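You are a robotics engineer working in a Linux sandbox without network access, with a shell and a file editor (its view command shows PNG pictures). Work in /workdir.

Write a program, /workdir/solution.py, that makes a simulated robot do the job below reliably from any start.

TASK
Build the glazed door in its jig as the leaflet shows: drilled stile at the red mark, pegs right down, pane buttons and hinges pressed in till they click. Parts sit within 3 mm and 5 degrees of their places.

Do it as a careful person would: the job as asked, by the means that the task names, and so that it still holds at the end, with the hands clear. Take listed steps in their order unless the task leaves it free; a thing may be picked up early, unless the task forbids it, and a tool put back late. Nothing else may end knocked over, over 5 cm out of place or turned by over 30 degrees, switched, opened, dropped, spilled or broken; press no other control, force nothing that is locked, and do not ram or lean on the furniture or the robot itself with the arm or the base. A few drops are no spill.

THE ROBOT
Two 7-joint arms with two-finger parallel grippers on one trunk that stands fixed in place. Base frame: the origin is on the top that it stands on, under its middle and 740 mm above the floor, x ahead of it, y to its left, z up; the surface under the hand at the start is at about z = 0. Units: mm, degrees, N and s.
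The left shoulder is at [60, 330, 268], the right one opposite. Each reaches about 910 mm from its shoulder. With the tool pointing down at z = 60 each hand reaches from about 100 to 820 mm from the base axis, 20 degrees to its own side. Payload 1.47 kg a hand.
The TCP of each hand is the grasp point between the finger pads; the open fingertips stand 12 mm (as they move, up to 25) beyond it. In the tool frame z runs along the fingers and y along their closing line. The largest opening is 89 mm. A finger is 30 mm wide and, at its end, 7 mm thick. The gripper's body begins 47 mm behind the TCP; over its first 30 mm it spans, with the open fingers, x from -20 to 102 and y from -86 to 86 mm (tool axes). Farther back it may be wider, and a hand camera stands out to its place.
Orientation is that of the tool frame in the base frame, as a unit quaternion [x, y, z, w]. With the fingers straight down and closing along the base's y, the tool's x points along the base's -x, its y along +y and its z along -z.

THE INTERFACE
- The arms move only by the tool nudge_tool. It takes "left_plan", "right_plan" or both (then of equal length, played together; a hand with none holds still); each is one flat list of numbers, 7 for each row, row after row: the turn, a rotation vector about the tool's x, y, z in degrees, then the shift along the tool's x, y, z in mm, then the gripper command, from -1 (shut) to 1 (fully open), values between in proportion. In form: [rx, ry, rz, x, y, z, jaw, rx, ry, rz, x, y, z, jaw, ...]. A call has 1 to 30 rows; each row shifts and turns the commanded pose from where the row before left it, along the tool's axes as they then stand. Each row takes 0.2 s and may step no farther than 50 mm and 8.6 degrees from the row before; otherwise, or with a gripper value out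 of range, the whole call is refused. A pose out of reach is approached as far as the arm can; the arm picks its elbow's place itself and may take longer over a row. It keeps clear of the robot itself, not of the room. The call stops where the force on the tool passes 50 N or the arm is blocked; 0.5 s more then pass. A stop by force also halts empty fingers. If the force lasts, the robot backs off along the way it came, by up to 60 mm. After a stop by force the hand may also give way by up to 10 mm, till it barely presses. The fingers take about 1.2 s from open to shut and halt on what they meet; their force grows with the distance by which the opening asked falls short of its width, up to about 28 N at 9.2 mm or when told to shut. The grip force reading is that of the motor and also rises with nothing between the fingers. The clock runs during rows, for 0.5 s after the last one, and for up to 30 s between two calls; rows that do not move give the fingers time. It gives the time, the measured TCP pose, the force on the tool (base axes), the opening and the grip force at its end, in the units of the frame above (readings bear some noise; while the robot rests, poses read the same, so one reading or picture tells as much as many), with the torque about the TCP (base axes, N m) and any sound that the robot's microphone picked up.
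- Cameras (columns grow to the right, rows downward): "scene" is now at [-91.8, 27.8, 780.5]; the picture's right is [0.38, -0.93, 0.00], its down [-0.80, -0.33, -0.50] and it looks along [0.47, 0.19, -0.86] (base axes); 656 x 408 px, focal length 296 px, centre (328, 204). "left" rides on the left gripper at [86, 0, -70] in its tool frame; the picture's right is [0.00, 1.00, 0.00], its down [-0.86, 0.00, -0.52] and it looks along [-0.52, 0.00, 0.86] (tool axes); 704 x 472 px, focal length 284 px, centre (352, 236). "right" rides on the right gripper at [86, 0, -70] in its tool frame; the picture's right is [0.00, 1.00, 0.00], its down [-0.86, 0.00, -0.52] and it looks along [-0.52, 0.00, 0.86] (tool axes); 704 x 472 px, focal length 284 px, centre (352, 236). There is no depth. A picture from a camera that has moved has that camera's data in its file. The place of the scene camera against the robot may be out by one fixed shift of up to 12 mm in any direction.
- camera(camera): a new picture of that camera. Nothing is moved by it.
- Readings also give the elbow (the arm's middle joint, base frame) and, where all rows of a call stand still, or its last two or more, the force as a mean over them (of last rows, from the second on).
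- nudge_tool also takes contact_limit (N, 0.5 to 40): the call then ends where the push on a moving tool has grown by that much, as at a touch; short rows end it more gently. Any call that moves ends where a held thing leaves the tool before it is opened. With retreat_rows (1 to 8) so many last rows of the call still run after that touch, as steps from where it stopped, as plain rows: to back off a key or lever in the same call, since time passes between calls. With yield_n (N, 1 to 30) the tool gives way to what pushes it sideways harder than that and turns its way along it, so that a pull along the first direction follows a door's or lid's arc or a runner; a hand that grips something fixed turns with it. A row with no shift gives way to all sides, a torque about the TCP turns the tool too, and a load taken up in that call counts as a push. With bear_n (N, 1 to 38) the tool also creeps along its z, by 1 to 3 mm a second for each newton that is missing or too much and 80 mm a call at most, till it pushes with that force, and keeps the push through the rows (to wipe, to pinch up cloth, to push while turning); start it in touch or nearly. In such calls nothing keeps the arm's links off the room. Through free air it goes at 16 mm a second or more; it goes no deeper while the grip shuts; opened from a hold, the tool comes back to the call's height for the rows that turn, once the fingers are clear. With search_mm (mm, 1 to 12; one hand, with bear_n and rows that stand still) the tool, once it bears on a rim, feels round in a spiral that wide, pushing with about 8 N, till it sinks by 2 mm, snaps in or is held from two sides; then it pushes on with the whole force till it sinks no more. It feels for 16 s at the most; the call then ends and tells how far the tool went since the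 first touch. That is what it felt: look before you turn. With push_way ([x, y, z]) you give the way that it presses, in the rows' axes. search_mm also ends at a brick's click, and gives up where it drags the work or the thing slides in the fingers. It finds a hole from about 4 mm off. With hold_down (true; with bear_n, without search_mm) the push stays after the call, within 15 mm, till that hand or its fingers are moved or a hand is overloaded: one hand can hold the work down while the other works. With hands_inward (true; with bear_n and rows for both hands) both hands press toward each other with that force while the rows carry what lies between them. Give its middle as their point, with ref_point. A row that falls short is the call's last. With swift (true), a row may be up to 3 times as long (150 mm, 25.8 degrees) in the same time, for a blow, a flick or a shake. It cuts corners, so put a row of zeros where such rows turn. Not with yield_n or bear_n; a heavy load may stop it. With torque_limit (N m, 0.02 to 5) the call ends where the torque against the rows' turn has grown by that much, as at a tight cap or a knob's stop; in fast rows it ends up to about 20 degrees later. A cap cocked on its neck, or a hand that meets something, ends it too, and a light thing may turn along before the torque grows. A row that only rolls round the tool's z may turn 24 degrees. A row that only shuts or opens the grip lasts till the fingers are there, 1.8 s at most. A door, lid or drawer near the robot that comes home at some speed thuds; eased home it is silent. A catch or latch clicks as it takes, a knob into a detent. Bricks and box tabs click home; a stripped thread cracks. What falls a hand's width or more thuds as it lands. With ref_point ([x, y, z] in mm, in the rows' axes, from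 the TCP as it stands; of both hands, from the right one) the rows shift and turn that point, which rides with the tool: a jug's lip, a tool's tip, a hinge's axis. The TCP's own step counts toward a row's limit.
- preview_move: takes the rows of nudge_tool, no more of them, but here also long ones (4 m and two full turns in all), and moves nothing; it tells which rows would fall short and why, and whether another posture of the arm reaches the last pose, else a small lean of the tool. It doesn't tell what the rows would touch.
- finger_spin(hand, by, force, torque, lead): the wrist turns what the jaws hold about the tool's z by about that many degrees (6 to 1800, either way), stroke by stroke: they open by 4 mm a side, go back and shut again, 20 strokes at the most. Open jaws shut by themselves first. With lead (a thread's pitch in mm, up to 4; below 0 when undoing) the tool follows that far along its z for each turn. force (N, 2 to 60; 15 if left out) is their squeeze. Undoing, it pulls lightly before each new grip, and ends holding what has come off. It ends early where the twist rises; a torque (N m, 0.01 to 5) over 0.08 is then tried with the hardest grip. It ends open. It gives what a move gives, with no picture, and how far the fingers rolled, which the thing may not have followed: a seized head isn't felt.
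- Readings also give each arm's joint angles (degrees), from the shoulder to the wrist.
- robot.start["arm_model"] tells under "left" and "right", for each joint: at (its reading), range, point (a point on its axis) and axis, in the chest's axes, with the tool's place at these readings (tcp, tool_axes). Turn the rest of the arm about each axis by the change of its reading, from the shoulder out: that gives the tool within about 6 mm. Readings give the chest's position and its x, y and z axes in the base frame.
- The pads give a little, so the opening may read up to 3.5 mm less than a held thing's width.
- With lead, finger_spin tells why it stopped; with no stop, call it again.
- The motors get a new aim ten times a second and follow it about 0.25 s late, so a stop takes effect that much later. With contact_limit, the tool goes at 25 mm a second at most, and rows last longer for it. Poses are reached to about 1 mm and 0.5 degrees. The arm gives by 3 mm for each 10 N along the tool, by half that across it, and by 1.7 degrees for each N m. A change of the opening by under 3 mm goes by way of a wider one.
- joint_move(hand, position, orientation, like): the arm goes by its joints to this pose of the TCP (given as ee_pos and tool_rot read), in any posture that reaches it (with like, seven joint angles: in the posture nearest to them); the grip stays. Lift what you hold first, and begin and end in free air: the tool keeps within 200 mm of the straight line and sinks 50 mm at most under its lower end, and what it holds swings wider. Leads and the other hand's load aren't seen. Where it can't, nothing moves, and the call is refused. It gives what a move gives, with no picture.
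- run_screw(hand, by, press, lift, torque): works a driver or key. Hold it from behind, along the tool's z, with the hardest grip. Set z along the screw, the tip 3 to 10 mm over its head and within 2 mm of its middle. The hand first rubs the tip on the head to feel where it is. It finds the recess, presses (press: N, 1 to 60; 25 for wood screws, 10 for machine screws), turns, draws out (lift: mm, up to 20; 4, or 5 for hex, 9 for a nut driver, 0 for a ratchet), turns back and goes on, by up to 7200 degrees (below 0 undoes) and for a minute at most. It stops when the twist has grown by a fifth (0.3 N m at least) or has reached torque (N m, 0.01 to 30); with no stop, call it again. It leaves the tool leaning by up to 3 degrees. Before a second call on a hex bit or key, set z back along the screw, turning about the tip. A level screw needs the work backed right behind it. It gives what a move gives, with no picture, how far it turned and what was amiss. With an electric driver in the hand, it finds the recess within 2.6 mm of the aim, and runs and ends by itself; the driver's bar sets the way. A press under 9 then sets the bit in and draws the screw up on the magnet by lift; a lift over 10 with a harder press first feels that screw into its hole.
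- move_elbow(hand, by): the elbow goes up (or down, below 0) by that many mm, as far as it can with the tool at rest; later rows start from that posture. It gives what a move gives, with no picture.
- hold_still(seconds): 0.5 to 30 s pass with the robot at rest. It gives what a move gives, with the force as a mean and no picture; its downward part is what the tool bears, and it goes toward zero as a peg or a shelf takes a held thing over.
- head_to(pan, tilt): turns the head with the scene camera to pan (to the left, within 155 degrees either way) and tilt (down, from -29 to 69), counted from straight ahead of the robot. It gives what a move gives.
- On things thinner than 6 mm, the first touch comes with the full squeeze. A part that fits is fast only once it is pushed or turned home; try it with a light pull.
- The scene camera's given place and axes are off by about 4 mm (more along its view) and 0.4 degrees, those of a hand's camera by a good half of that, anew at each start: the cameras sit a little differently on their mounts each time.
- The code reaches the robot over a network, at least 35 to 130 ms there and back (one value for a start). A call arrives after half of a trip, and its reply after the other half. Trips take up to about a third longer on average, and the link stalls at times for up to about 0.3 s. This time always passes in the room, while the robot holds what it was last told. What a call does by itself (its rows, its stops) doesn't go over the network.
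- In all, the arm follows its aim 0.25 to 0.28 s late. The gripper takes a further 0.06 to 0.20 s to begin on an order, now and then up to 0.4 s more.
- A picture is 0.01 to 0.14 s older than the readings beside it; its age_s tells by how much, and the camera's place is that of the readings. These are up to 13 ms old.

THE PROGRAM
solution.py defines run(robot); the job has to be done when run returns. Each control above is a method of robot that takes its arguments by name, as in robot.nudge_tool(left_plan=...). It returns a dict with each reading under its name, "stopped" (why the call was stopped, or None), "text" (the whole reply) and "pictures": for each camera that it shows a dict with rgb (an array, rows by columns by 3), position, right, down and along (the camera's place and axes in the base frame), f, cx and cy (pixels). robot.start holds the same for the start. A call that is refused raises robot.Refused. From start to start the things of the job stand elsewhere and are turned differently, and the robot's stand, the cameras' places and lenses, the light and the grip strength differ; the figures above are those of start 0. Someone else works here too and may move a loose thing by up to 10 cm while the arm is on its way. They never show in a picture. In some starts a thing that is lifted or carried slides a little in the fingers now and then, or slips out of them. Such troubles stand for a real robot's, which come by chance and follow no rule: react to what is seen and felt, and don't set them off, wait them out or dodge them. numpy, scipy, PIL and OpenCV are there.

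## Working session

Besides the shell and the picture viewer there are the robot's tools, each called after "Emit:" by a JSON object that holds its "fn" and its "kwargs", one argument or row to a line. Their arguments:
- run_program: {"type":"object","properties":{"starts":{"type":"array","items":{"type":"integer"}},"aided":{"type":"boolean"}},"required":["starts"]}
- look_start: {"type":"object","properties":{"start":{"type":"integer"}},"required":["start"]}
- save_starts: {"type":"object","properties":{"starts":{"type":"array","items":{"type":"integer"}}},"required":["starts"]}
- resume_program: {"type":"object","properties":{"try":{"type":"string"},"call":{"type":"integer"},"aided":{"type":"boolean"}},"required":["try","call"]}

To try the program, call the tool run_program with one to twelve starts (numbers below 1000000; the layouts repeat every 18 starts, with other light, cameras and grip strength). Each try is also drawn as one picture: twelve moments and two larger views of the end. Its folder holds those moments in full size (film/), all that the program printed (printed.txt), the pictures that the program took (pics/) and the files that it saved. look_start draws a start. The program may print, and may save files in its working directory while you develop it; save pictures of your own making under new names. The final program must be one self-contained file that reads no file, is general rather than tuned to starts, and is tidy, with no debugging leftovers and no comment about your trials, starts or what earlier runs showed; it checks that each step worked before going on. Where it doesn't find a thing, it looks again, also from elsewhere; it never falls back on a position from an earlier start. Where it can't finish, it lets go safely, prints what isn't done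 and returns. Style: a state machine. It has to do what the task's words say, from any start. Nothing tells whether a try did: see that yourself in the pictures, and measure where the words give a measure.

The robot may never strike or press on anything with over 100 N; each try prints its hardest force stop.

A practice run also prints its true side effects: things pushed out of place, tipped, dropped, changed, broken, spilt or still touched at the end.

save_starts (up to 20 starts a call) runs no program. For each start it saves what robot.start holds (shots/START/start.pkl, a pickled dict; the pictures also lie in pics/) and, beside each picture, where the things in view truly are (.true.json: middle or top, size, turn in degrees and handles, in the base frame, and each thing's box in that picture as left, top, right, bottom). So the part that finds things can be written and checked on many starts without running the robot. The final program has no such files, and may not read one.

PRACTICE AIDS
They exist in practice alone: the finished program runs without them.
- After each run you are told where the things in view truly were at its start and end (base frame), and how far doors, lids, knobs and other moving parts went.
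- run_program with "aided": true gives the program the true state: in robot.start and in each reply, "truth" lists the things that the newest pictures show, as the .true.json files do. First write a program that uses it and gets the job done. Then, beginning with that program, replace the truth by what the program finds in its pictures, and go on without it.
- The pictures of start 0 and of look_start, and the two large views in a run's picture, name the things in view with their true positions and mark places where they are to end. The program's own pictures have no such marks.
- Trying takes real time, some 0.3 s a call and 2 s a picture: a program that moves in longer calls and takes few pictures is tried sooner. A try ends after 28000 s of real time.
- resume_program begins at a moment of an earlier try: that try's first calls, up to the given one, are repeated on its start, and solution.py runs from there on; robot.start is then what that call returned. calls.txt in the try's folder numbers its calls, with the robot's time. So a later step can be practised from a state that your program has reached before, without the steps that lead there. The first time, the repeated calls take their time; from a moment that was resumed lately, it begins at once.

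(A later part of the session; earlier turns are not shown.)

```bash
cd /workdir && ls && wc -l src/*.py dev/*.py && cat src/a_geometry.py src/b_models.py
```

```text
dev
pics
runs
shots
solution.py
src
start0
view
  203 src/a_geometry.py
   80 src/b_models.py
  188 src/c_vision.py
  243 src/e_arms.py
  104 src/f_cell.py
    9 dev/build.py
   15 dev/c0.py
   59 dev/fit0.py
   26 dev/fit2.py
   22 dev/fitjig.py
   45 dev/fitparts.py
   26 dev/geo.py
   27 dev/hook.py
   13 dev/k0.py
   49 dev/kin0.py
   33 dev/lib0.py
    9 dev/mock.py
   16 dev/sheet.py
   17 dev/show.py
   20 dev/t_jig.py
   13 dev/tr.py
   36 dev/x1.py
 1253 total
"""Builds the glazed sample door in its jig, step by step as the leaflet shows.

Every thing is known by a small solid model. The hand cameras find it by laying the
model's edges over the pictures. Poses are 4 x 4 matrices; units are mm, degrees and N.
"""
import itertools

import cv2
import numpy as np
from scipy import fft
from scipy.spatial.transform import Rotation

# --------------------------------------------------------------------------- geometry

UP = np.array([0.0, 0.0, 1.0])


def about(axis, angle):
    """Rotation matrices about the x (0), y (1) or z (2) axis."""
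    angle = np.radians(angle)
    i, j = (axis + 1) % 3, (axis + 2) % 3
    matrix = np.zeros(np.shape(angle) + (3, 3))
    matrix[..., axis, axis] = 1
    matrix[..., i, i] = matrix[..., j, j] = np.cos(angle)
    matrix[..., j, i] = np.sin(angle)
    matrix[..., i, j] = -np.sin(angle)
    return matrix


def rx(angle):
    return about(0, angle)


def ry(angle):
    return about(1, angle)


def rz(angle):
    return about(2, angle)


def pose(place=(0, 0, 0), turn=None):
    matrix = np.eye(4)
    matrix[:3, 3] = place
    if turn is not None:
        matrix[:3, :3] = turn
    return matrix


def inverse(matrix):
    return pose(-matrix[:3, :3].T @ matrix[:3, 3], matrix[:3, :3].T)


def apply(matrix, points):
    return np.asarray(points, float) @ matrix[:3, :3].T + matrix[:3, 3]


def turn_of(vector):
    return Rotation.from_rotvec(vector, degrees=True).as_matrix()


def vector_of(turn):
    return Rotation.from_matrix(turn[:3, :3]).as_rotvec(degrees=True)


def moved(matrix, change):
    """The pose shifted by change[:3] and turned on the spot by change[3:], in outer axes."""
    return pose(matrix[:3, 3] + change[:3], turn_of(change[3:]) @ matrix[:3, :3])


def raised(matrix, height):
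    return pose(UP * height) @ matrix


def length(vectors):
    return np.linalg.norm(vectors, axis=-1)


def unit(vectors):
    return vectors / np.maximum(length(vectors), 1e-9)[..., None]


def atan(y, x):
    return np.degrees(np.arctan2(y, x))


def acos(value):
    return np.degrees(np.arccos(np.clip(value, -1, 1)))


def wrap(angle):
    return (angle + 180) % 360 - 180


def yaw_of(matrix):
    return atan(matrix[1, 0], matrix[0, 0])


def gap(first, second):
    """Distance and angle between two poses."""
    return length(first[:3, 3] - second[:3, 3]), length(vector_of(inverse(first) @ second))


class Prism:
    """A convex outline (anticlockwise) drawn out from one height to another."""

    def __init__(self, outline, low, high, radius=None):
        self.outline, self.low, self.high = np.array(outline, float), low, high
        self.radius = radius
        sides = unit(np.roll(self.outline, -1, 0) - self.outline)
        outward = np.c_[sides[:, 1], -sides[:, 0], np.zeros(len(sides))]
        self.normals = np.vstack([outward, UP, -UP])
        self.limits = np.r_[(outward[:, :2] * self.outline).sum(1), high, -low]

    def distance(self, points):
        """About how far the points are outside; below zero inside."""
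        return (points @ self.normals.T - self.limits).max(-1)

    def hides(self, points, eye, margin):
        room = self.limits + margin - points @ self.normals.T
        rate = (eye - points) @ self.normals.T
        rate[np.abs(rate) < 1e-9] = 1e-9
        cut = room / rate
        return np.where(rate < 0, cut, 0).max(1) < np.where(rate > 0, cut, 1).min(1)

    def edges(self):
        lines = loop(self.outline, self.low) + loop(self.outline, self.high)
        if self.radius is None:
            lines += [((*corner, self.low), (*corner, self.high)) for corner in self.outline]
        return lines


def rectangle(x0, x1, y0, y1):
    (x0, x1), (y0, y1) = sorted((x0, x1)), sorted((y0, y1))
    return [(x0, y0), (x1, y0), (x1, y1), (x0, y1)]


def circle(radius, x=0, y=0, count=20):
    """An outline whose sides touch the circle."""
    angles = np.arange(count) * 2 * np.pi / count
    return np.c_[np.cos(angles), np.sin(angles)] * radius / np.cos(np.pi / count) + (x, y)


def loop(outline, height):
    return [((*a, height), (*b, height)) for a, b in zip(outline, np.roll(outline, -1, 0))]


def box(x0, x1, y0, y1, low, high):
    return Prism(rectangle(x0, x1, y0, y1), low, high)


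def rod(radius, low, high, x=0, y=0):
    return Prism(circle(radius, x, y), low, high, radius)


def dotted(lines, spacing):
    """Points along the lines, and the way that the line runs at each."""
    points, ways = [np.zeros((0, 3))], [np.zeros((0, 3))]
    for start, end in np.array(lines, float).reshape(-1, 2, 3):
        count = max(1, round(length(end - start) / spacing))
        points.append(start + np.outer((np.arange(count) + 0.5) / count, end - start))
        ways.append(np.tile(unit(end - start), (count, 1)))
    return np.vstack(points), np.vstack(ways)


class Shape:
    """A thing made of prisms, with lines (rims of holes, print) on its faces."""

    def __init__(self, solids, marks=(), spacing=2.5):
        self.solids, self.spacing = solids, spacing
        points, ways = dotted([line for solid in solids for line in solid.edges()], spacing)
        first = unit(np.cross(ways, (0.31, 0.53, 0.79)))
        second = np.cross(ways, first)
        filled = sum(self.distance(points + 0.4 * (np.cos(a) * first + np.sin(a) * second)) < 0
                     for a in np.arange(16) * np.pi / 8)
        sharp = filled <= 7
        mark_points, mark_ways = dotted(marks, spacing)
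        self.points = np.vstack([points[sharp], mark_points])
        self.ways = np.vstack([ways[sharp], mark_ways])
        self.reach = length(self.points).max()

    def distance(self, points):
        return np.min([solid.distance(points) for solid in self.solids], 0)

    def hides(self, points, eye, margin=-0.3):
        return np.any([solid.hides(points, eye, margin) for solid in self.solids], 0)

    def edges_from(self, eye):
        """The edge points that an eye sees, with the outlines of the round solids."""
        lines = []
        for solid in self.solids:
            middle = solid.outline.mean(0)
            away = eye[:2] - middle
            if solid.radius and length(away) > 1.5 * solid.radius:
                for side in (1, -1):
                    angle = atan(away[1], away[0]) + side * acos(solid.radius / length(away))
                    spot = middle + solid.radius * rz(angle)[:2, 0]
                    lines.append(((*spot, solid.low), (*spot, solid.high)))
        points, ways = dotted(lines, self.spacing)
        points, ways = np.vstack([self.points, points]), np.vstack([self.ways, ways])
        seen = ~self.hides(points, eye)
        return points[seen], ways[seen]

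from a_geometry import *
# --------------------------------------------------------------------------- the workplace
# The jig's frame has its origin on the table under the door's middle, x toward the red mark.

SIDES = (1, -1)
CORNERS = list(itertools.product(SIDES, SIDES))
BED = 12.0
FACE = BED + 18.0
RACK_X, RACK_TOP = 160.0, 14.0
RACK_HOLES = (21.0, 63.0, 105.0, 147.0)
PANE_REST = 14.0
BENCH = (-360.0, 385.0, -505.0, 800.0)


def jig_solids(tall, short):
    """The jig, with its outer and inner blocks up to the given heights."""
    solids = [box(-120, 120, -160, 160, 0, 11), box(101.5, 119.5, -90, 90, 4, 16)]
    for a, b in CORNERS:
        solids += [box(a * 100.5, a * 116, b * 100, b * 136, 4, tall),
                   box(a * 62, a * 98, b * 140.5, b * 156, 4, tall),
                   box(a * 40.2, a * 53.5, b * 36, b * 56, 4, short)]
    return solids


RACK = box(146, 174, -165, 165, 0, RACK_TOP)
JIG = Shape(jig_solids(22.3, 17.2),
            [line for a, b in CORNERS for line in loop(circle(3.35, a * 32, b * 70), 12.3)], 3.5)
JIG_BULK = Shape(jig_solids(26, 20) + [RACK, box(-120, 120, -160, 160, 0, BED)], spacing=50)
LEAFLET = Shape([Prism([(193, 0), (385, 0), (385, 270), (344, 270)], -212, 212)], spacing=50)
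LEAFLET_IN_JIG = pose(turn=rx(90))
WALL = Shape([box(BENCH[1], 900, -2000, 2000, -100, 2000)], spacing=500)
TRUNK = Shape([rod(62, 0, 800), rod(66, 0, 25, 60, 330), rod(66, 0, 25, 60, -330),
               rod(50, 0, 200, 60, 330), rod(50, 0, 200, 60, -330)], spacing=50)

# --------------------------------------------------------------------------- the parts


def stile_shape(drilled):
    solids = [box(-139.9, 139.9, -20, 20, 0, 8.8), box(-99.5, 99.5, -20, 12, 0, 18),
              box(-99.5, 99.5, 0, 26, 0, 13)]
    marks = []
    for a in SIDES:
        solids.append(box(a * 4.3, a * 99.5, 0, 20, 0, 18))
        marks += loop(circle(4.25, a * 120), 8.8)
        if drilled:
            marks += loop(circle(13.3, a * 62, -4, 48), 18)
    return Shape(solids, marks)


def rail_shape():
    solids = [box(-99.7, 99.7, -20, 12, 9.2, 18), box(-59.6, 59.6, -20, 20, 0, 13),
              box(-53.6, 53.6, 0, 26, 0, 13)]
    marks = []
    for a in SIDES:
        solids.append(box(a * 4.3, a * 99.7, 0, 20, 9.2, 18))
        marks += loop(circle(4.25, a * 80), 18) + loop(circle(2.85, a * 32, 13), 18)
    return Shape(solids, marks)


def long_bar_shape():
    solids = [box(-93.6, 93.6, -10, 10, 0, 8.8)]
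    for a in SIDES:
        solids += [box(a * 10.3, a * 93.6, -10, 10, 0, 13), box(a * 10.3, a * 107.5, -4, 4, 13, 18)]
    return Shape(solids, spacing=2)


def short_bar_shape():
    solids = [box(-53.6, 53.6, -10, 10, 9.2, 13), box(-67.5, 67.5, -4, 4, 13, 18)]
    return Shape(solids + [box(a * 10.3, a * 53.6, -10, 10, 0, 13) for a in SIDES], spacing=2)


def hinge_shape():
    plate = [(-12.4, -23), (-10.6, -24.9), (-1.2, -24.9), (14.5, -10.8),
             (14.5, 10.8), (-1.2, 24.9), (-10.6, 24.9), (-12.4, 23)]
    marks = [line for b in SIDES for line in loop(circle(3.6, -7, b * 19, 10), 13.2)]
    marks += [((-0.4, a[0], z + a[1]), (-0.4, b[0], z + b[1]))
              for z in (37.2, 52.2) for a, b in loop(circle(2.6, count=12), 0)]
    return Shape([Prism(plate, 11.3, 12.8), box(-0.3, 12.7, -7, 7, 12, 60.2), rod(12.9, 0, 12)],
                 marks, 1.5)
```

```bash
cd /workdir && cat src/c_vision.py
```

```text
from b_models import *
# --------------------------------------------------------------------------- seeing

MOUNT = pose((85.8, 0, -70), ry(-31.11) @ rz(90))
FLAT = (20, 20, 0, 0, 0, 20)


def tip_of(opening):
    """How far the fingertips stand beyond the TCP: the fingers swing on links."""
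    return np.sqrt(55.0 ** 2 - (opening / 2 - 9) ** 2) - 30


def hand_solids(opening):
    """What of the hand blocks its own camera, in the tool frame."""
    tip, pad = tip_of(opening), opening / 2
    solids = [box(-20, 22, -90, 90, -110, -46)]
    for b in SIDES:
        solids += [box(-15, 15, b * (pad + 0.6), b * (pad + 7), tip - 60, tip),
                   box(-15, 15, b * (pad + 0.6), b * (pad + 14), tip - 60, tip - 17),
                   box(-16, 17, b * (pad + 4), b * (pad + 22), -70, tip - 43),
                   box(-16, 17, b * (pad + 4), b * (pad + 55), -70, tip - 54)]
    return solids


def reported_pose(picture):
    axes = np.stack([picture["right"], picture["down"], picture["along"]], 1)
    return pose(picture["position"], Rotation.from_matrix(axes).as_matrix())


class View:
    """A picture with its camera's pose and, for a hand camera, the tool's."""

    def __init__(self, picture, tool=None, mount=MOUNT, opening=89.0):
        self.rgb = np.asarray(picture["rgb"], np.uint8)
        self.focal = picture["f"]
        self.centre = np.array([picture["cx"], picture["cy"]]) - 0.5
        self.tool, self.hand = tool, hand_solids(opening)
        self.pose = reported_pose(picture) if tool is None else tool @ mount
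        self._slopes = None

    @property
    def eye(self):
        return self.pose[:3, 3]

    @property
    def slopes(self):
        """Colour gradients along the columns and the rows, evened for the exposure."""
        if self._slopes is None:
            smooth = cv2.GaussianBlur(self.rgb.astype(np.float32), (0, 0), 0.7)
            smooth *= 120 / max(np.percentile(smooth[::8, ::8], 70), 30) / 8
            self._slopes = cv2.Sobel(smooth, -1, 1, 0), cv2.Sobel(smooth, -1, 0, 1)
        return self._slopes

    def project(self, points):
        local = (points - self.eye) @ self.pose[:3, :3]
        return self.centre + self.focal * local[..., :2] / np.maximum(local[..., 2:], 1e-3)

    def on_level(self, pixels, height):
        """Where the pixels' rays meet a level plane."""
        flat = (np.asarray(pixels, float) - self.centre) / self.focal
        rays = flat @ self.pose[:3, :2].T + self.pose[:3, 2]
        return self.eye + rays * (height - self.eye[2]) / np.minimum(rays[..., 2:], -1e-3)

    def shows(self, points, screens=()):
        """Which points are in the picture and hidden neither by the hand nor by the screens."""
        pixels = self.project(points)
        seen = ((pixels > 4) & (pixels < np.array(self.rgb.shape[1::-1]) - 5)).all(1)
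        if self.tool is not None:
            low = np.flatnonzero(seen & (pixels[:, 1] > self.centre[1]))
            into = inverse(self.tool)
            local, eye = apply(into, points[low]), apply(into, self.eye)
            for solid in self.hand:
                seen[low[solid.hides(local, eye, 1.0)]] = False
        for shape, place in screens:
            into = inverse(place)
            seen[seen] = ~shape.hides(apply(into, points[seen]), apply(into, self.eye))
        return seen

    def nearest_edges(self, pixels, normals, spread):
        """For each pixel, the way along its normal to the likeliest edge, and how clear that is."""
        steps = np.arange(-2.5 * spread - 1, 2.5 * spread + 1.1, 0.5)
        spots = (pixels[:, None] + steps[:, None] * normals[:, None]).astype(np.float32)
        gx, gy = (cv2.remap(slope, spots, None, cv2.INTER_CUBIC) for slope in self.slopes)
        nx, ny = normals.T.astype(np.float32)[:, :, None, None]
        across, along = length(gx * nx + gy * ny), length(gy * nx - gx * ny)
        clear = across ** 2 / (across ** 2 + 25)
        peaks = (across[:, 1:-1] > across[:, :-2]) & (across[:, 1:-1] >= across[:, 2:])
        worth = peaks * ((across > 2 * along) * clear * np.exp(-0.5 * (steps / spread) ** 2))[:, 1:-1]
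        rows, best = np.arange(len(pixels)), worth.argmax(1) + 1
        before, here, after = (across[rows, best + k] for k in (-1, 0, 1))
        found = worth.max(1) > 0
        offsets = steps[best] + 0.25 * (before - after) / np.minimum(before - 2 * here + after, -1e-6)
        return np.where(found, offsets, 0), found * clear[rows, best]


class Trace:
    """The edges of one thing that one view shows, ready to be laid over it."""

    def __init__(self, view, shape, place, screens=(), floor=1.0):
        points, ways = shape.edges_from(apply(inverse(place), view.eye))
        above = apply(place, points)[:, 2] > floor
        seen = above & view.shows(apply(place, points), screens)
        self.view, self.points, self.ways = view, points[seen], ways[seen]
        self.share = seen.sum() / max(above.sum(), 1)

    def compare(self, place, spread):
        """Edge points, pixels moved per mm of their movement, misses in pixels, and weights."""
        view, points = self.view, apply(place, self.points)
        pixels = view.project(points)
        tangents = unit(view.project(apply(place, self.points + 0.1 * self.ways)) - pixels)
        normals = np.c_[-tangents[:, 1], tangents[:, 0]]
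        misses, clear = view.nearest_edges(pixels, normals, spread)
        rates = np.c_[normals * view.focal, -(normals * (pixels - view.centre)).sum(1)]
        rates = rates @ view.pose[:3, :3].T / ((points - view.eye) @ view.pose[:3, 2])[:, None]
        return points, rates, misses, clear / (1 + (misses / (0.7 * spread)) ** 2) ** 2


def traces_of(views, shape, place, screens=(), floor=1.0):
    traces = [Trace(view, shape, place, screens, floor) for view in views]
    return [trace for trace in traces if len(trace.points) >= 8]


def motion_rates(points, rates, pivot):
    return np.c_[rates, np.radians(np.cross(points - pivot, rates))]


class Fit:
    """The pose near a guess at which a shape's edges lie best on the views.

    freedom tells how far the guess may be off in x, y, z and about them; score is the part of
    the edges in view that the pictures bear out, share the most of them that one view shows.
    """

    def __init__(self, shape, guess, views, freedom=FLAT, spreads=(3, 2, 1), screens=(), floor=1.0):
        self.pose, self.score, self.share = guess, 0.0, 0.0
        freedom, change = np.array(freedom, float), np.zeros(6)
        for spread in spreads:
            traces = traces_of(views, shape, self.pose, screens, floor)
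            if not traces:
                return
            for _ in range(3):
                points, rates, misses, weights = map(np.concatenate, zip(
                    *(trace.compare(self.pose, spread) for trace in traces)))
                rows = motion_rates(points, rates, self.pose[:3, 3]) * freedom
                weighted = rows.T * weights / spread ** 2
                change += np.linalg.solve(weighted @ rows + np.eye(6), weighted @ misses - change)
                self.pose = moved(guess, change * freedom)
        self.score = np.concatenate([trace.compare(self.pose, 2)[3] for trace in traces]).mean()
        self.share = max(trace.share for trace in traces)


def calibrate(views, mount, jig, jig_is_rough):
    """The camera's true mount and the jig's pose, from one hand's views of the empty jig."""
    freedom = np.r_[(10, 10, 0.2, 0, 0, 5) if jig_is_rough else (0.3, 0.3, 0.2, 0, 0, 0.1),
                    (2, 2, 2, 0.3, 0.3, 0.3)]
    change, first_jig, first_mount = np.zeros(12), jig, mount
    for spread in (6, 5, 4, 3, 2, 2, 1, 1, 1):
        normal, pull = np.eye(12), -change
        for trace in traces_of(views, JIG, jig):
            points, rates, misses, weights = trace.compare(jig, spread)
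            own = motion_rates(points, rates, trace.view.eye) @ np.kron(np.eye(2), trace.view.tool[:3, :3])
            rows = np.c_[motion_rates(points, rates, jig[:3, 3]), -own] * freedom
            weighted = rows.T * weights / (3 * spread) ** 2
            normal, pull = normal + weighted @ rows, pull + weighted @ misses
        change = change + np.linalg.solve(normal, pull)
        jig, mount = moved(first_jig, (change * freedom)[:6]), moved(first_mount, (change * freedom)[6:])
        for view in views:
            view.pose = view.tool @ mount
    return mount, jig


def find_jig(view):
    """The best fit of the jig that a red strip in the view leads to, or None."""
    red, green, blue = np.moveaxis(view.rgb.astype(float), 2, 0)
    mask = ((red > 1.7 * green) & (green < 1.4 * blue + 8) & (red > 70)).astype(np.uint8)
    count, labels = cv2.connectedComponents(cv2.dilate(mask, np.ones((7, 7))))
    fits = []
    for label in range(1, count):
        pixels = np.argwhere((labels == label) & (mask > 0))[:, ::-1]
        points = view.on_level(pixels, 16)[:, :2]
        middle, size, angle = cv2.minAreaRect(points.astype(np.float32))
        if 150 < max(size) < 210 and min(size) < 40:
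            for yaw in np.array([0, 180]) + angle + (90 if size[0] > size[1] else 0):
                guess = pose((*middle, 0), rz(yaw)) @ pose((-110.5, 0, 0))
                fits.append(Fit(JIG, guess, [view], (20, 20, 5, 0, 0, 10), (6, 4, 2, 1)))
    fits = [fit for fit in fits if fit.share > 0.3 and fit.score > 0.4]
    return max(fits, key=lambda fit: fit.score, default=None)
```

```bash
cd /workdir && cat src/e_arms.py src/f_cell.py
```

```text
from c_vision import *
# --------------------------------------------------------------------------- the arms

UPPER_ARM = np.array([52.5, 0, 293])
FOREARM = np.array([-77.5, 0, 342.5])
WRIST = np.array([-76, 0, 246.8])
WIDE = 89.0


class Trouble(Exception):
    """A step didn't go as planned."""


def finger_points(opening):
    """Points on the lower part of the fingers, in the tool frame."""
    tip, pad = tip_of(opening), opening / 2
    section = [(0, 0), (3.5, 0), (7, 0), (0, 8), (7, 8), (0, 17), (14, 17), (0, 30), (14, 30), (22, 43)]
    return np.array([(x, b * (pad + out), tip - back)
                     for x in np.linspace(-15, 15, 7) for b in SIDES for out, back in section])


def hand_balls(opening):
    """Balls (x, y, z, radius) round the finger links, the hand and its camera, in the tool frame."""
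    balls = [(0, 0, z, 46) for z in (-150, -200, -250)] + [(50, 0, -95, 28)]
    for b in SIDES:
        balls += [(0, b * (opening / 2 + 10), tip_of(opening) - 54, 18),
                  (0, b * (opening / 2 + 24), -62, 22), (0, b * 18, -95, 42), (85, b * 22, -76, 27)]
    return np.array(balls, float)


class Arm:
    """One arm: its kinematics, its hand and its camera."""

    def __init__(self, robot, side):
        self.robot, self.side = robot, side
        model = robot.start["arm_model"][side]
        self.shoulder = np.array(robot.start["chest position"]) + model["point"][0]
        self.limits = np.array(model["range"]).T
        self.mirror = np.array([-1, 1, -1, 1, -1, 1, -1.0]) if side == "left" else np.ones(7)
        self.mount, self.offsets, self.asked = MOUNT, [], WIDE
        self.note(robot.start)
        self.aim = self.pose

    # ----- kinematics

    def forward(self, joints):
        """Tool poses, elbows and wrists for rows of joint angles."""
        q = (np.atleast_2d(joints) * self.mirror).T
        upper = rz(q[0]) @ ry(q[1]) @ rz(q[2])
        lower = upper @ ry(q[3])
        last = lower @ rz(q[4]) @ ry(q[5])
        elbows = self.shoulder + upper @ UPPER_ARM
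        wrists = elbows + lower @ FOREARM
        tools = np.tile(np.eye(4), (len(elbows), 1, 1))
        tools[:, :3, :3], tools[:, :3, 3] = last @ rz(q[6] + 180), wrists + last @ WRIST
        return tools, elbows, wrists

    def solutions(self, tool):
        """Joint angles that reach a tool pose, for many settings of the last joint."""
        q7 = np.tile(np.arange(-168, 169, 3.0), 2)
        branch = np.repeat(SIDES, len(q7) // 2)
        last = tool[:3, :3] @ rz(-q7 - 180)
        out = tool[:3, 3] - last @ WRIST - self.shoulder
        spans, out = length(out), unit(out)
        a, b = length(UPPER_ARM), length(FOREARM)
        bend = (spans ** 2 - a * a - b * b) / (2 * a * b)
        q4 = atan(UPPER_ARM[0], UPPER_ARM[2]) - atan(FOREARM[0], FOREARM[2]) + acos(bend)
        whole, seen = UPPER_ARM + ry(q4) @ FOREARM, np.einsum("nji,nj->ni", last, out)
        swing = np.cos(np.radians(q4 - atan(whole[:, 0], whole[:, 2]))) / length(seen[:, ::2])
        q6 = wrap(atan(-seen[:, 0], seen[:, 2]) + branch * acos(swing))
        fifth = last @ ry(-q6)
        hinge = unit(np.cross(out, fifth[:, :, 2]))
        lower = np.stack([np.cross(hinge, fifth[:, :, 2]), hinge, fifth[:, :, 2]], -1)
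        upper, twist = lower @ ry(-q4), lower.transpose(0, 2, 1) @ fifth
        q = np.c_[atan(upper[:, 1, 2], upper[:, 0, 2]), acos(upper[:, 2, 2]),
                  atan(upper[:, 2, 1], -upper[:, 2, 0]), q4, atan(twist[:, 1, 0], twist[:, 0, 0]), q6, q7]
        q = q[(bend < 0.975) & (np.abs(swing) < 1)]
        other = wrap(q * (1, -1, 1, 1, 1, 1, 1) + (180, 0, 180, 0, 0, 0, 0))
        q = np.vstack([q, other]) * self.mirror
        return q[((q > self.limits[0] + 3) & (q < self.limits[1] - 3)).all(1)]

    def strain(self, joints):
        """How awkward postures are: elbow out to the side, or a joint near its limit."""
        room = np.minimum(joints - self.limits[0], self.limits[1] - joints)
        return ((joints / (250, np.inf, 70, np.inf, 110, np.inf, 400)) ** 2).sum(-1) \
            + 0.5 * np.exp(-(room - 3) / 6).sum(-1) + np.exp(-(joints[..., 3] - 35) / 8)

    def balls(self, joints, opening):
        """Middles and radii of balls that fill the arm and the hand, for rows of joint angles."""
        tools, elbows, wrists = self.forward(joints)
        hand = hand_balls(opening)
        links = [(self.shoulder + elbows) / 2, elbows]
        links += [elbows + part * (wrists - elbows) for part in (0.25, 0.5, 0.75, 1)]
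        middles = np.concatenate([np.stack(links, 1), carried(tools, hand[:, :3])], 1)
        return middles, np.r_[70, 85, 70, 55, 55, 62, hand[:, 3]]

    # ----- calls to the robot

    def note(self, reply):
        def reading(name):
            return np.array(reply[f"{self.side}_{name}"], float)

        self.pose = pose(reading("ee_pos"), Rotation.from_quat(reading("tool_rot")).as_matrix())
        self.joints, self.force = reading("joint angles"), reading("ft_force")
        self.opening = float(reading("grip_width"))
        self.stopped, self.text = reply["stopped"], reply["text"]

    def swing(self, joints, tool):
        """Go by the joints to a tool pose."""
        self.note(self.robot.joint_move(
            hand=self.side, position=tool[:3, 3].tolist(), like=joints.tolist(),
            orientation=Rotation.from_matrix(tool[:3, :3]).as_quat().tolist()))
        self.aim = self.pose if self.stopped else tool

    def play(self, rows, **options):
        jaw = 2 * self.asked / WIDE - 1
        plan = [float(value) for row in rows for value in (*row, jaw)]
        self.note(self.robot.nudge_tool(**{f"{self.side}_plan": plan}, **options))

    def slide(self, *targets, pace=15.0, rest=0, **options):
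        """Go in straight lines through tool poses, pace mm a row. True unless stopped."""
        rows, here = [], self.aim
        for target in targets:
            start, (distance, angle) = here, gap(here, target)
            change = np.r_[target[:3, 3] - start[:3, 3], vector_of(target @ inverse(start))]
            count = int(max(distance / pace, angle / 6)) + 1
            for k in range(1, count + 1):
                there = moved(start, change * k / count)
                step, here = inverse(here) @ there, there
                rows.append(np.r_[vector_of(step), step[:3, 3]])
        rows += [np.zeros(6)] * rest
        for first in range(0, len(rows), 30):
            self.play(rows[first:first + 30], **options)
            if self.stopped:
                break
        self.aim = self.pose if self.stopped else here
        return not self.stopped

    def grip(self, opening):
        self.asked = float(np.clip(opening, 0, WIDE))
        self.play([np.zeros(6)])

    def view_of(self, picture):
        """The camera's given place is steadier than the tool's, but shifted against it."""
        tool = reported_pose(picture) @ inverse(MOUNT)
        self.offsets.append(self.pose[:3, 3] - tool[:3, 3])
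        return View(picture, pose(self.offset) @ tool, self.mount, self.opening)

    @property
    def offset(self):
        return np.median(self.offsets, 0)

    def look(self):
        return self.view_of(self.robot.camera(camera=self.side)["pictures"][self.side])


def carried(tools, points):
    """Points of the tool frame, at each of several tool poses."""
    return points @ tools[:, :3, :3].transpose(0, 2, 1) + tools[:, None, :3, 3]


def pointing(yaw, lean=0.0):
    """The tool's turn with the fingers down, leaning toward yaw, and the camera behind them."""
    return rz(yaw) @ ry(180 - lean)


class Space:
    """The free room for one arm among things (shape, pose) and the other arm."""

    def __init__(self, arm, things, other=None):
        self.arm = arm
        self.things = [(shape, inverse(place)) for shape, place in things]
        self.other = other and other.balls(other.joints, other.opening)

    def distances(self, points, limit=130.0):
        """How far each point is from the nearest thing or the table, up to the limit."""
        flat = points.reshape(-1, 3)
        least = np.minimum(flat[:, 2], limit)
        for shape, into in self.things:
            local = apply(into, flat)
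            near = np.flatnonzero(length(local) < shape.reach + limit)
            if len(near):
                least[near] = np.minimum(least[near], shape.distance(local[near]))
        if self.other:
            middles, radii = self.other
            least = np.minimum(least, (length(flat[:, None] - middles) - radii).min(1))
        return least.reshape(points.shape[:-1])

    def arm_room(self, joints, opening):
        middles, radii = self.arm.balls(joints, opening)
        return (self.distances(middles[:, 1:]) - radii[1:]).min(1)

    def posture(self, tool, opening, near=None, pull=1 / 400):
        """The easiest clear joint angles for a tool pose and their cost, or None."""
        joints = self.arm.solutions(tool)
        if not len(joints):
            return None
        away = np.abs(joints - (self.arm.joints if near is None else near))
        costs = self.arm.strain(joints) + away.max(1) * pull
        order = np.argsort(costs)[:24]
        room = self.arm_room(joints[order], opening)
        costs = np.where(room > 3, costs[order] + 0.5 * np.exp(-np.maximum(room, 0) / 10), np.inf)
        return (joints[order[costs.argmin()]], costs.min()) if costs.min() < np.inf else None

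    def passable(self, start, end, load):
        count = int(np.abs((end - start) * (1, 1, 1, 1, 0.7, 0.7, 0.4)).max() / 1.5) + 4
        joints = np.linspace(start, end, count)
        tools = self.arm.forward(joints)[0]
        places = tools[:, :3, 3]
        if length(places - np.linspace(places[0], places[-1], count)).max() > 170 \
                or places[:, 2].min() < min(places[0, 2], places[-1, 2]) - 40:
            return False
        points = np.vstack([finger_points(self.arm.opening)[::3], load])
        return all(room.min() > min(12, room[0] - 1, room[-1] - 1) for room in (
            self.arm_room(joints, self.arm.opening), self.distances(carried(tools, points), 20).min(1)))

    def routes(self, end, load):
        """Lists of postures that lead to the end posture without touching anything."""
        arm, start = self.arm, self.arm.joints

        def above(joints, height):
            tool = arm.forward(joints)[0][0]
            found = self.posture(raised(tool, max(height - tool[2, 3], 0)), arm.opening, joints, 1 / 20)
            return found[0] if found and height > tool[2, 3] + 10 else joints

        def folded(joints, part):
            return joints + part * ((0, -35, 0, 125, 0, 85, 0) - joints * (0, 1, 1, 1, 1, 1, 0))

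        def ways():
            yield []
            for height in (130, 180, 260, 380):
                yield [above((start + end) / 2, height)]
                first, second = above(start, height), above(end, height)
                yield from ([first], [second], [first, second])
            for part in (0.5, 1.0):
                first, middle, second = (folded(q, part) for q in (start, (start + end) / 2, end))
                yield from ([middle], [first], [second], [first, second], [first, middle, second])

        for way in ways():
            way = [q for q in way if q is not start and q is not end] + [end]
            if all(self.passable(a, b, load) for a, b in zip([start] + way, way)):
                yield way

from e_arms import *
# --------------------------------------------------------------------------- both arms at the bench

NO_LOAD = np.zeros((0, 3))


class Cell:
    """The two arms, the jig and the parts found so far; moves the arms among them."""

    def __init__(self, robot):
        self.robot = robot
        self.arms = [Arm(robot, "left"), Arm(robot, "right")]
        self.jig, self.parts, self.parked = None, [], set()

    def other(self, arm):
        return self.arms[arm is self.arms[0]]

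    def fixtures(self):
        return [(JIG_BULK, self.jig), (LEAFLET, self.jig @ LEAFLET_IN_JIG), (WALL, self.jig), (TRUNK, pose())]

    def things(self, without=None):
        return self.fixtures() + [(part.kind.shape, part.pose) for part in self.parts if part is not without]

    def travel(self, arm, joints, tool=None, part=None, load=NO_LOAD):
        """Bring an arm, with the part that it carries, into a posture. False if there is no way."""
        tool = arm.forward(joints)[0][0] if tool is None else tool
        for refusals in range(4):
            routes = Space(arm, self.things(part), self.other(arm)).routes(joints, load)
            way = next(itertools.islice(routes, refusals, None), None)
            if way is None:
                break
            try:
                for posture in way:
                    arm.swing(posture, tool if posture is way[-1] else arm.forward(posture)[0][0])
                    if arm.stopped:
                        raise Trouble(f"the {arm.side} arm was stopped on its way: {arm.stopped}")
                return True
            except self.robot.Refused:
                continue
        return False

    def park(self, arm):
        """Fold an arm away to its own side."""
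        if arm in self.parked:
            return
        space = Space(arm, self.things(), self.other(arm))
        for heading in (-75, -100, -125, -150, -50):
            joints = np.array([heading, -40, 0, 140, 0, 80, 0]) * arm.mirror
            joints[6] = np.clip(arm.joints[6], -120, 120)
            if space.arm_room(joints, arm.opening)[0] > 25 and self.travel(arm, joints):
                self.parked.add(arm)
                return

    def take_turn(self, arm):
        self.park(self.other(arm))
        self.parked.discard(arm)

    def viewpoints(self, arm, target, distance, yaws):
        """Postures, cheapest first, from which the hand camera has the target above the fingers."""
        space, found = Space(arm, self.things()), []
        sight = apply(MOUNT, distance * unit(np.array([0, -0.25, 1])))
        for yaw in yaws:
            for lean in (-15, 0, 15, 30):
                turn = pointing(yaw, lean)
                posture = space.posture(pose(target - turn @ sight, turn), WIDE)
                if posture:
                    eye = (arm.forward(posture[0])[0][0] @ MOUNT)[:3, 3]
                    hidden = any(shape.hides(apply(inverse(place), [target + 20 * UP]), apply(inverse(place), eye))
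                                 for shape, place in self.fixtures()[1:])
                    if not hidden:
                        found.append((posture[1] + (lean + 15) / 40, posture[0]))
        return sorted(found, key=lambda entry: entry[0])

    def aim_camera(self, target, distance, arms=None, yaws=range(0, 360, 30)):
        """Point one of the hand cameras at the target; gives that arm, or None."""
        choices = [(cost + 0.6 * (arm in self.parked), arm, joints) for arm in arms or self.arms
                   for cost, joints in self.viewpoints(arm, target, distance, yaws)[:3]]
        for _, arm, joints in sorted(choices, key=lambda choice: choice[0]):
            self.take_turn(arm)
            if self.travel(arm, joints):
                return arm
        return None

    def look_at(self, target, distance, arms=None, yaws=range(0, 360, 30)):
        arm = self.aim_camera(target, distance, arms, yaws)
        return arm and arm.look()

    def calibrate(self, arm, first):
        """Find how the arm's camera really sits, from pictures of the jig from all sides."""
        pictures = []
        for yaw, distance in ((0, 250), (90, 190), (180, 250), (270, 190), (45, 320), (315, 320)):
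            away = self.jig[:3, 3] - arm.shoulder
            yaws = atan(away[1], away[0]) + arm.mirror[0] * (yaw + np.array([25, 45, 65]))
            if len(pictures) < 4 and self.aim_camera(apply(self.jig, (0, 0, BED)), distance, [arm], yaws):
                pictures.append(self.robot.camera(camera=arm.side)["pictures"][arm.side])
                arm.view_of(pictures[-1])
        pictures.append(self.robot.start["pictures"][arm.side])
        views = [View(picture, pose(arm.offset) @ reported_pose(picture) @ inverse(MOUNT))
                 for picture in pictures]
        arm.mount, jig = calibrate(views, MOUNT, self.jig, first)
        if first:
            self.jig = pose((*jig[:2, 3], 0), jig[:3, :3])
        return views
```

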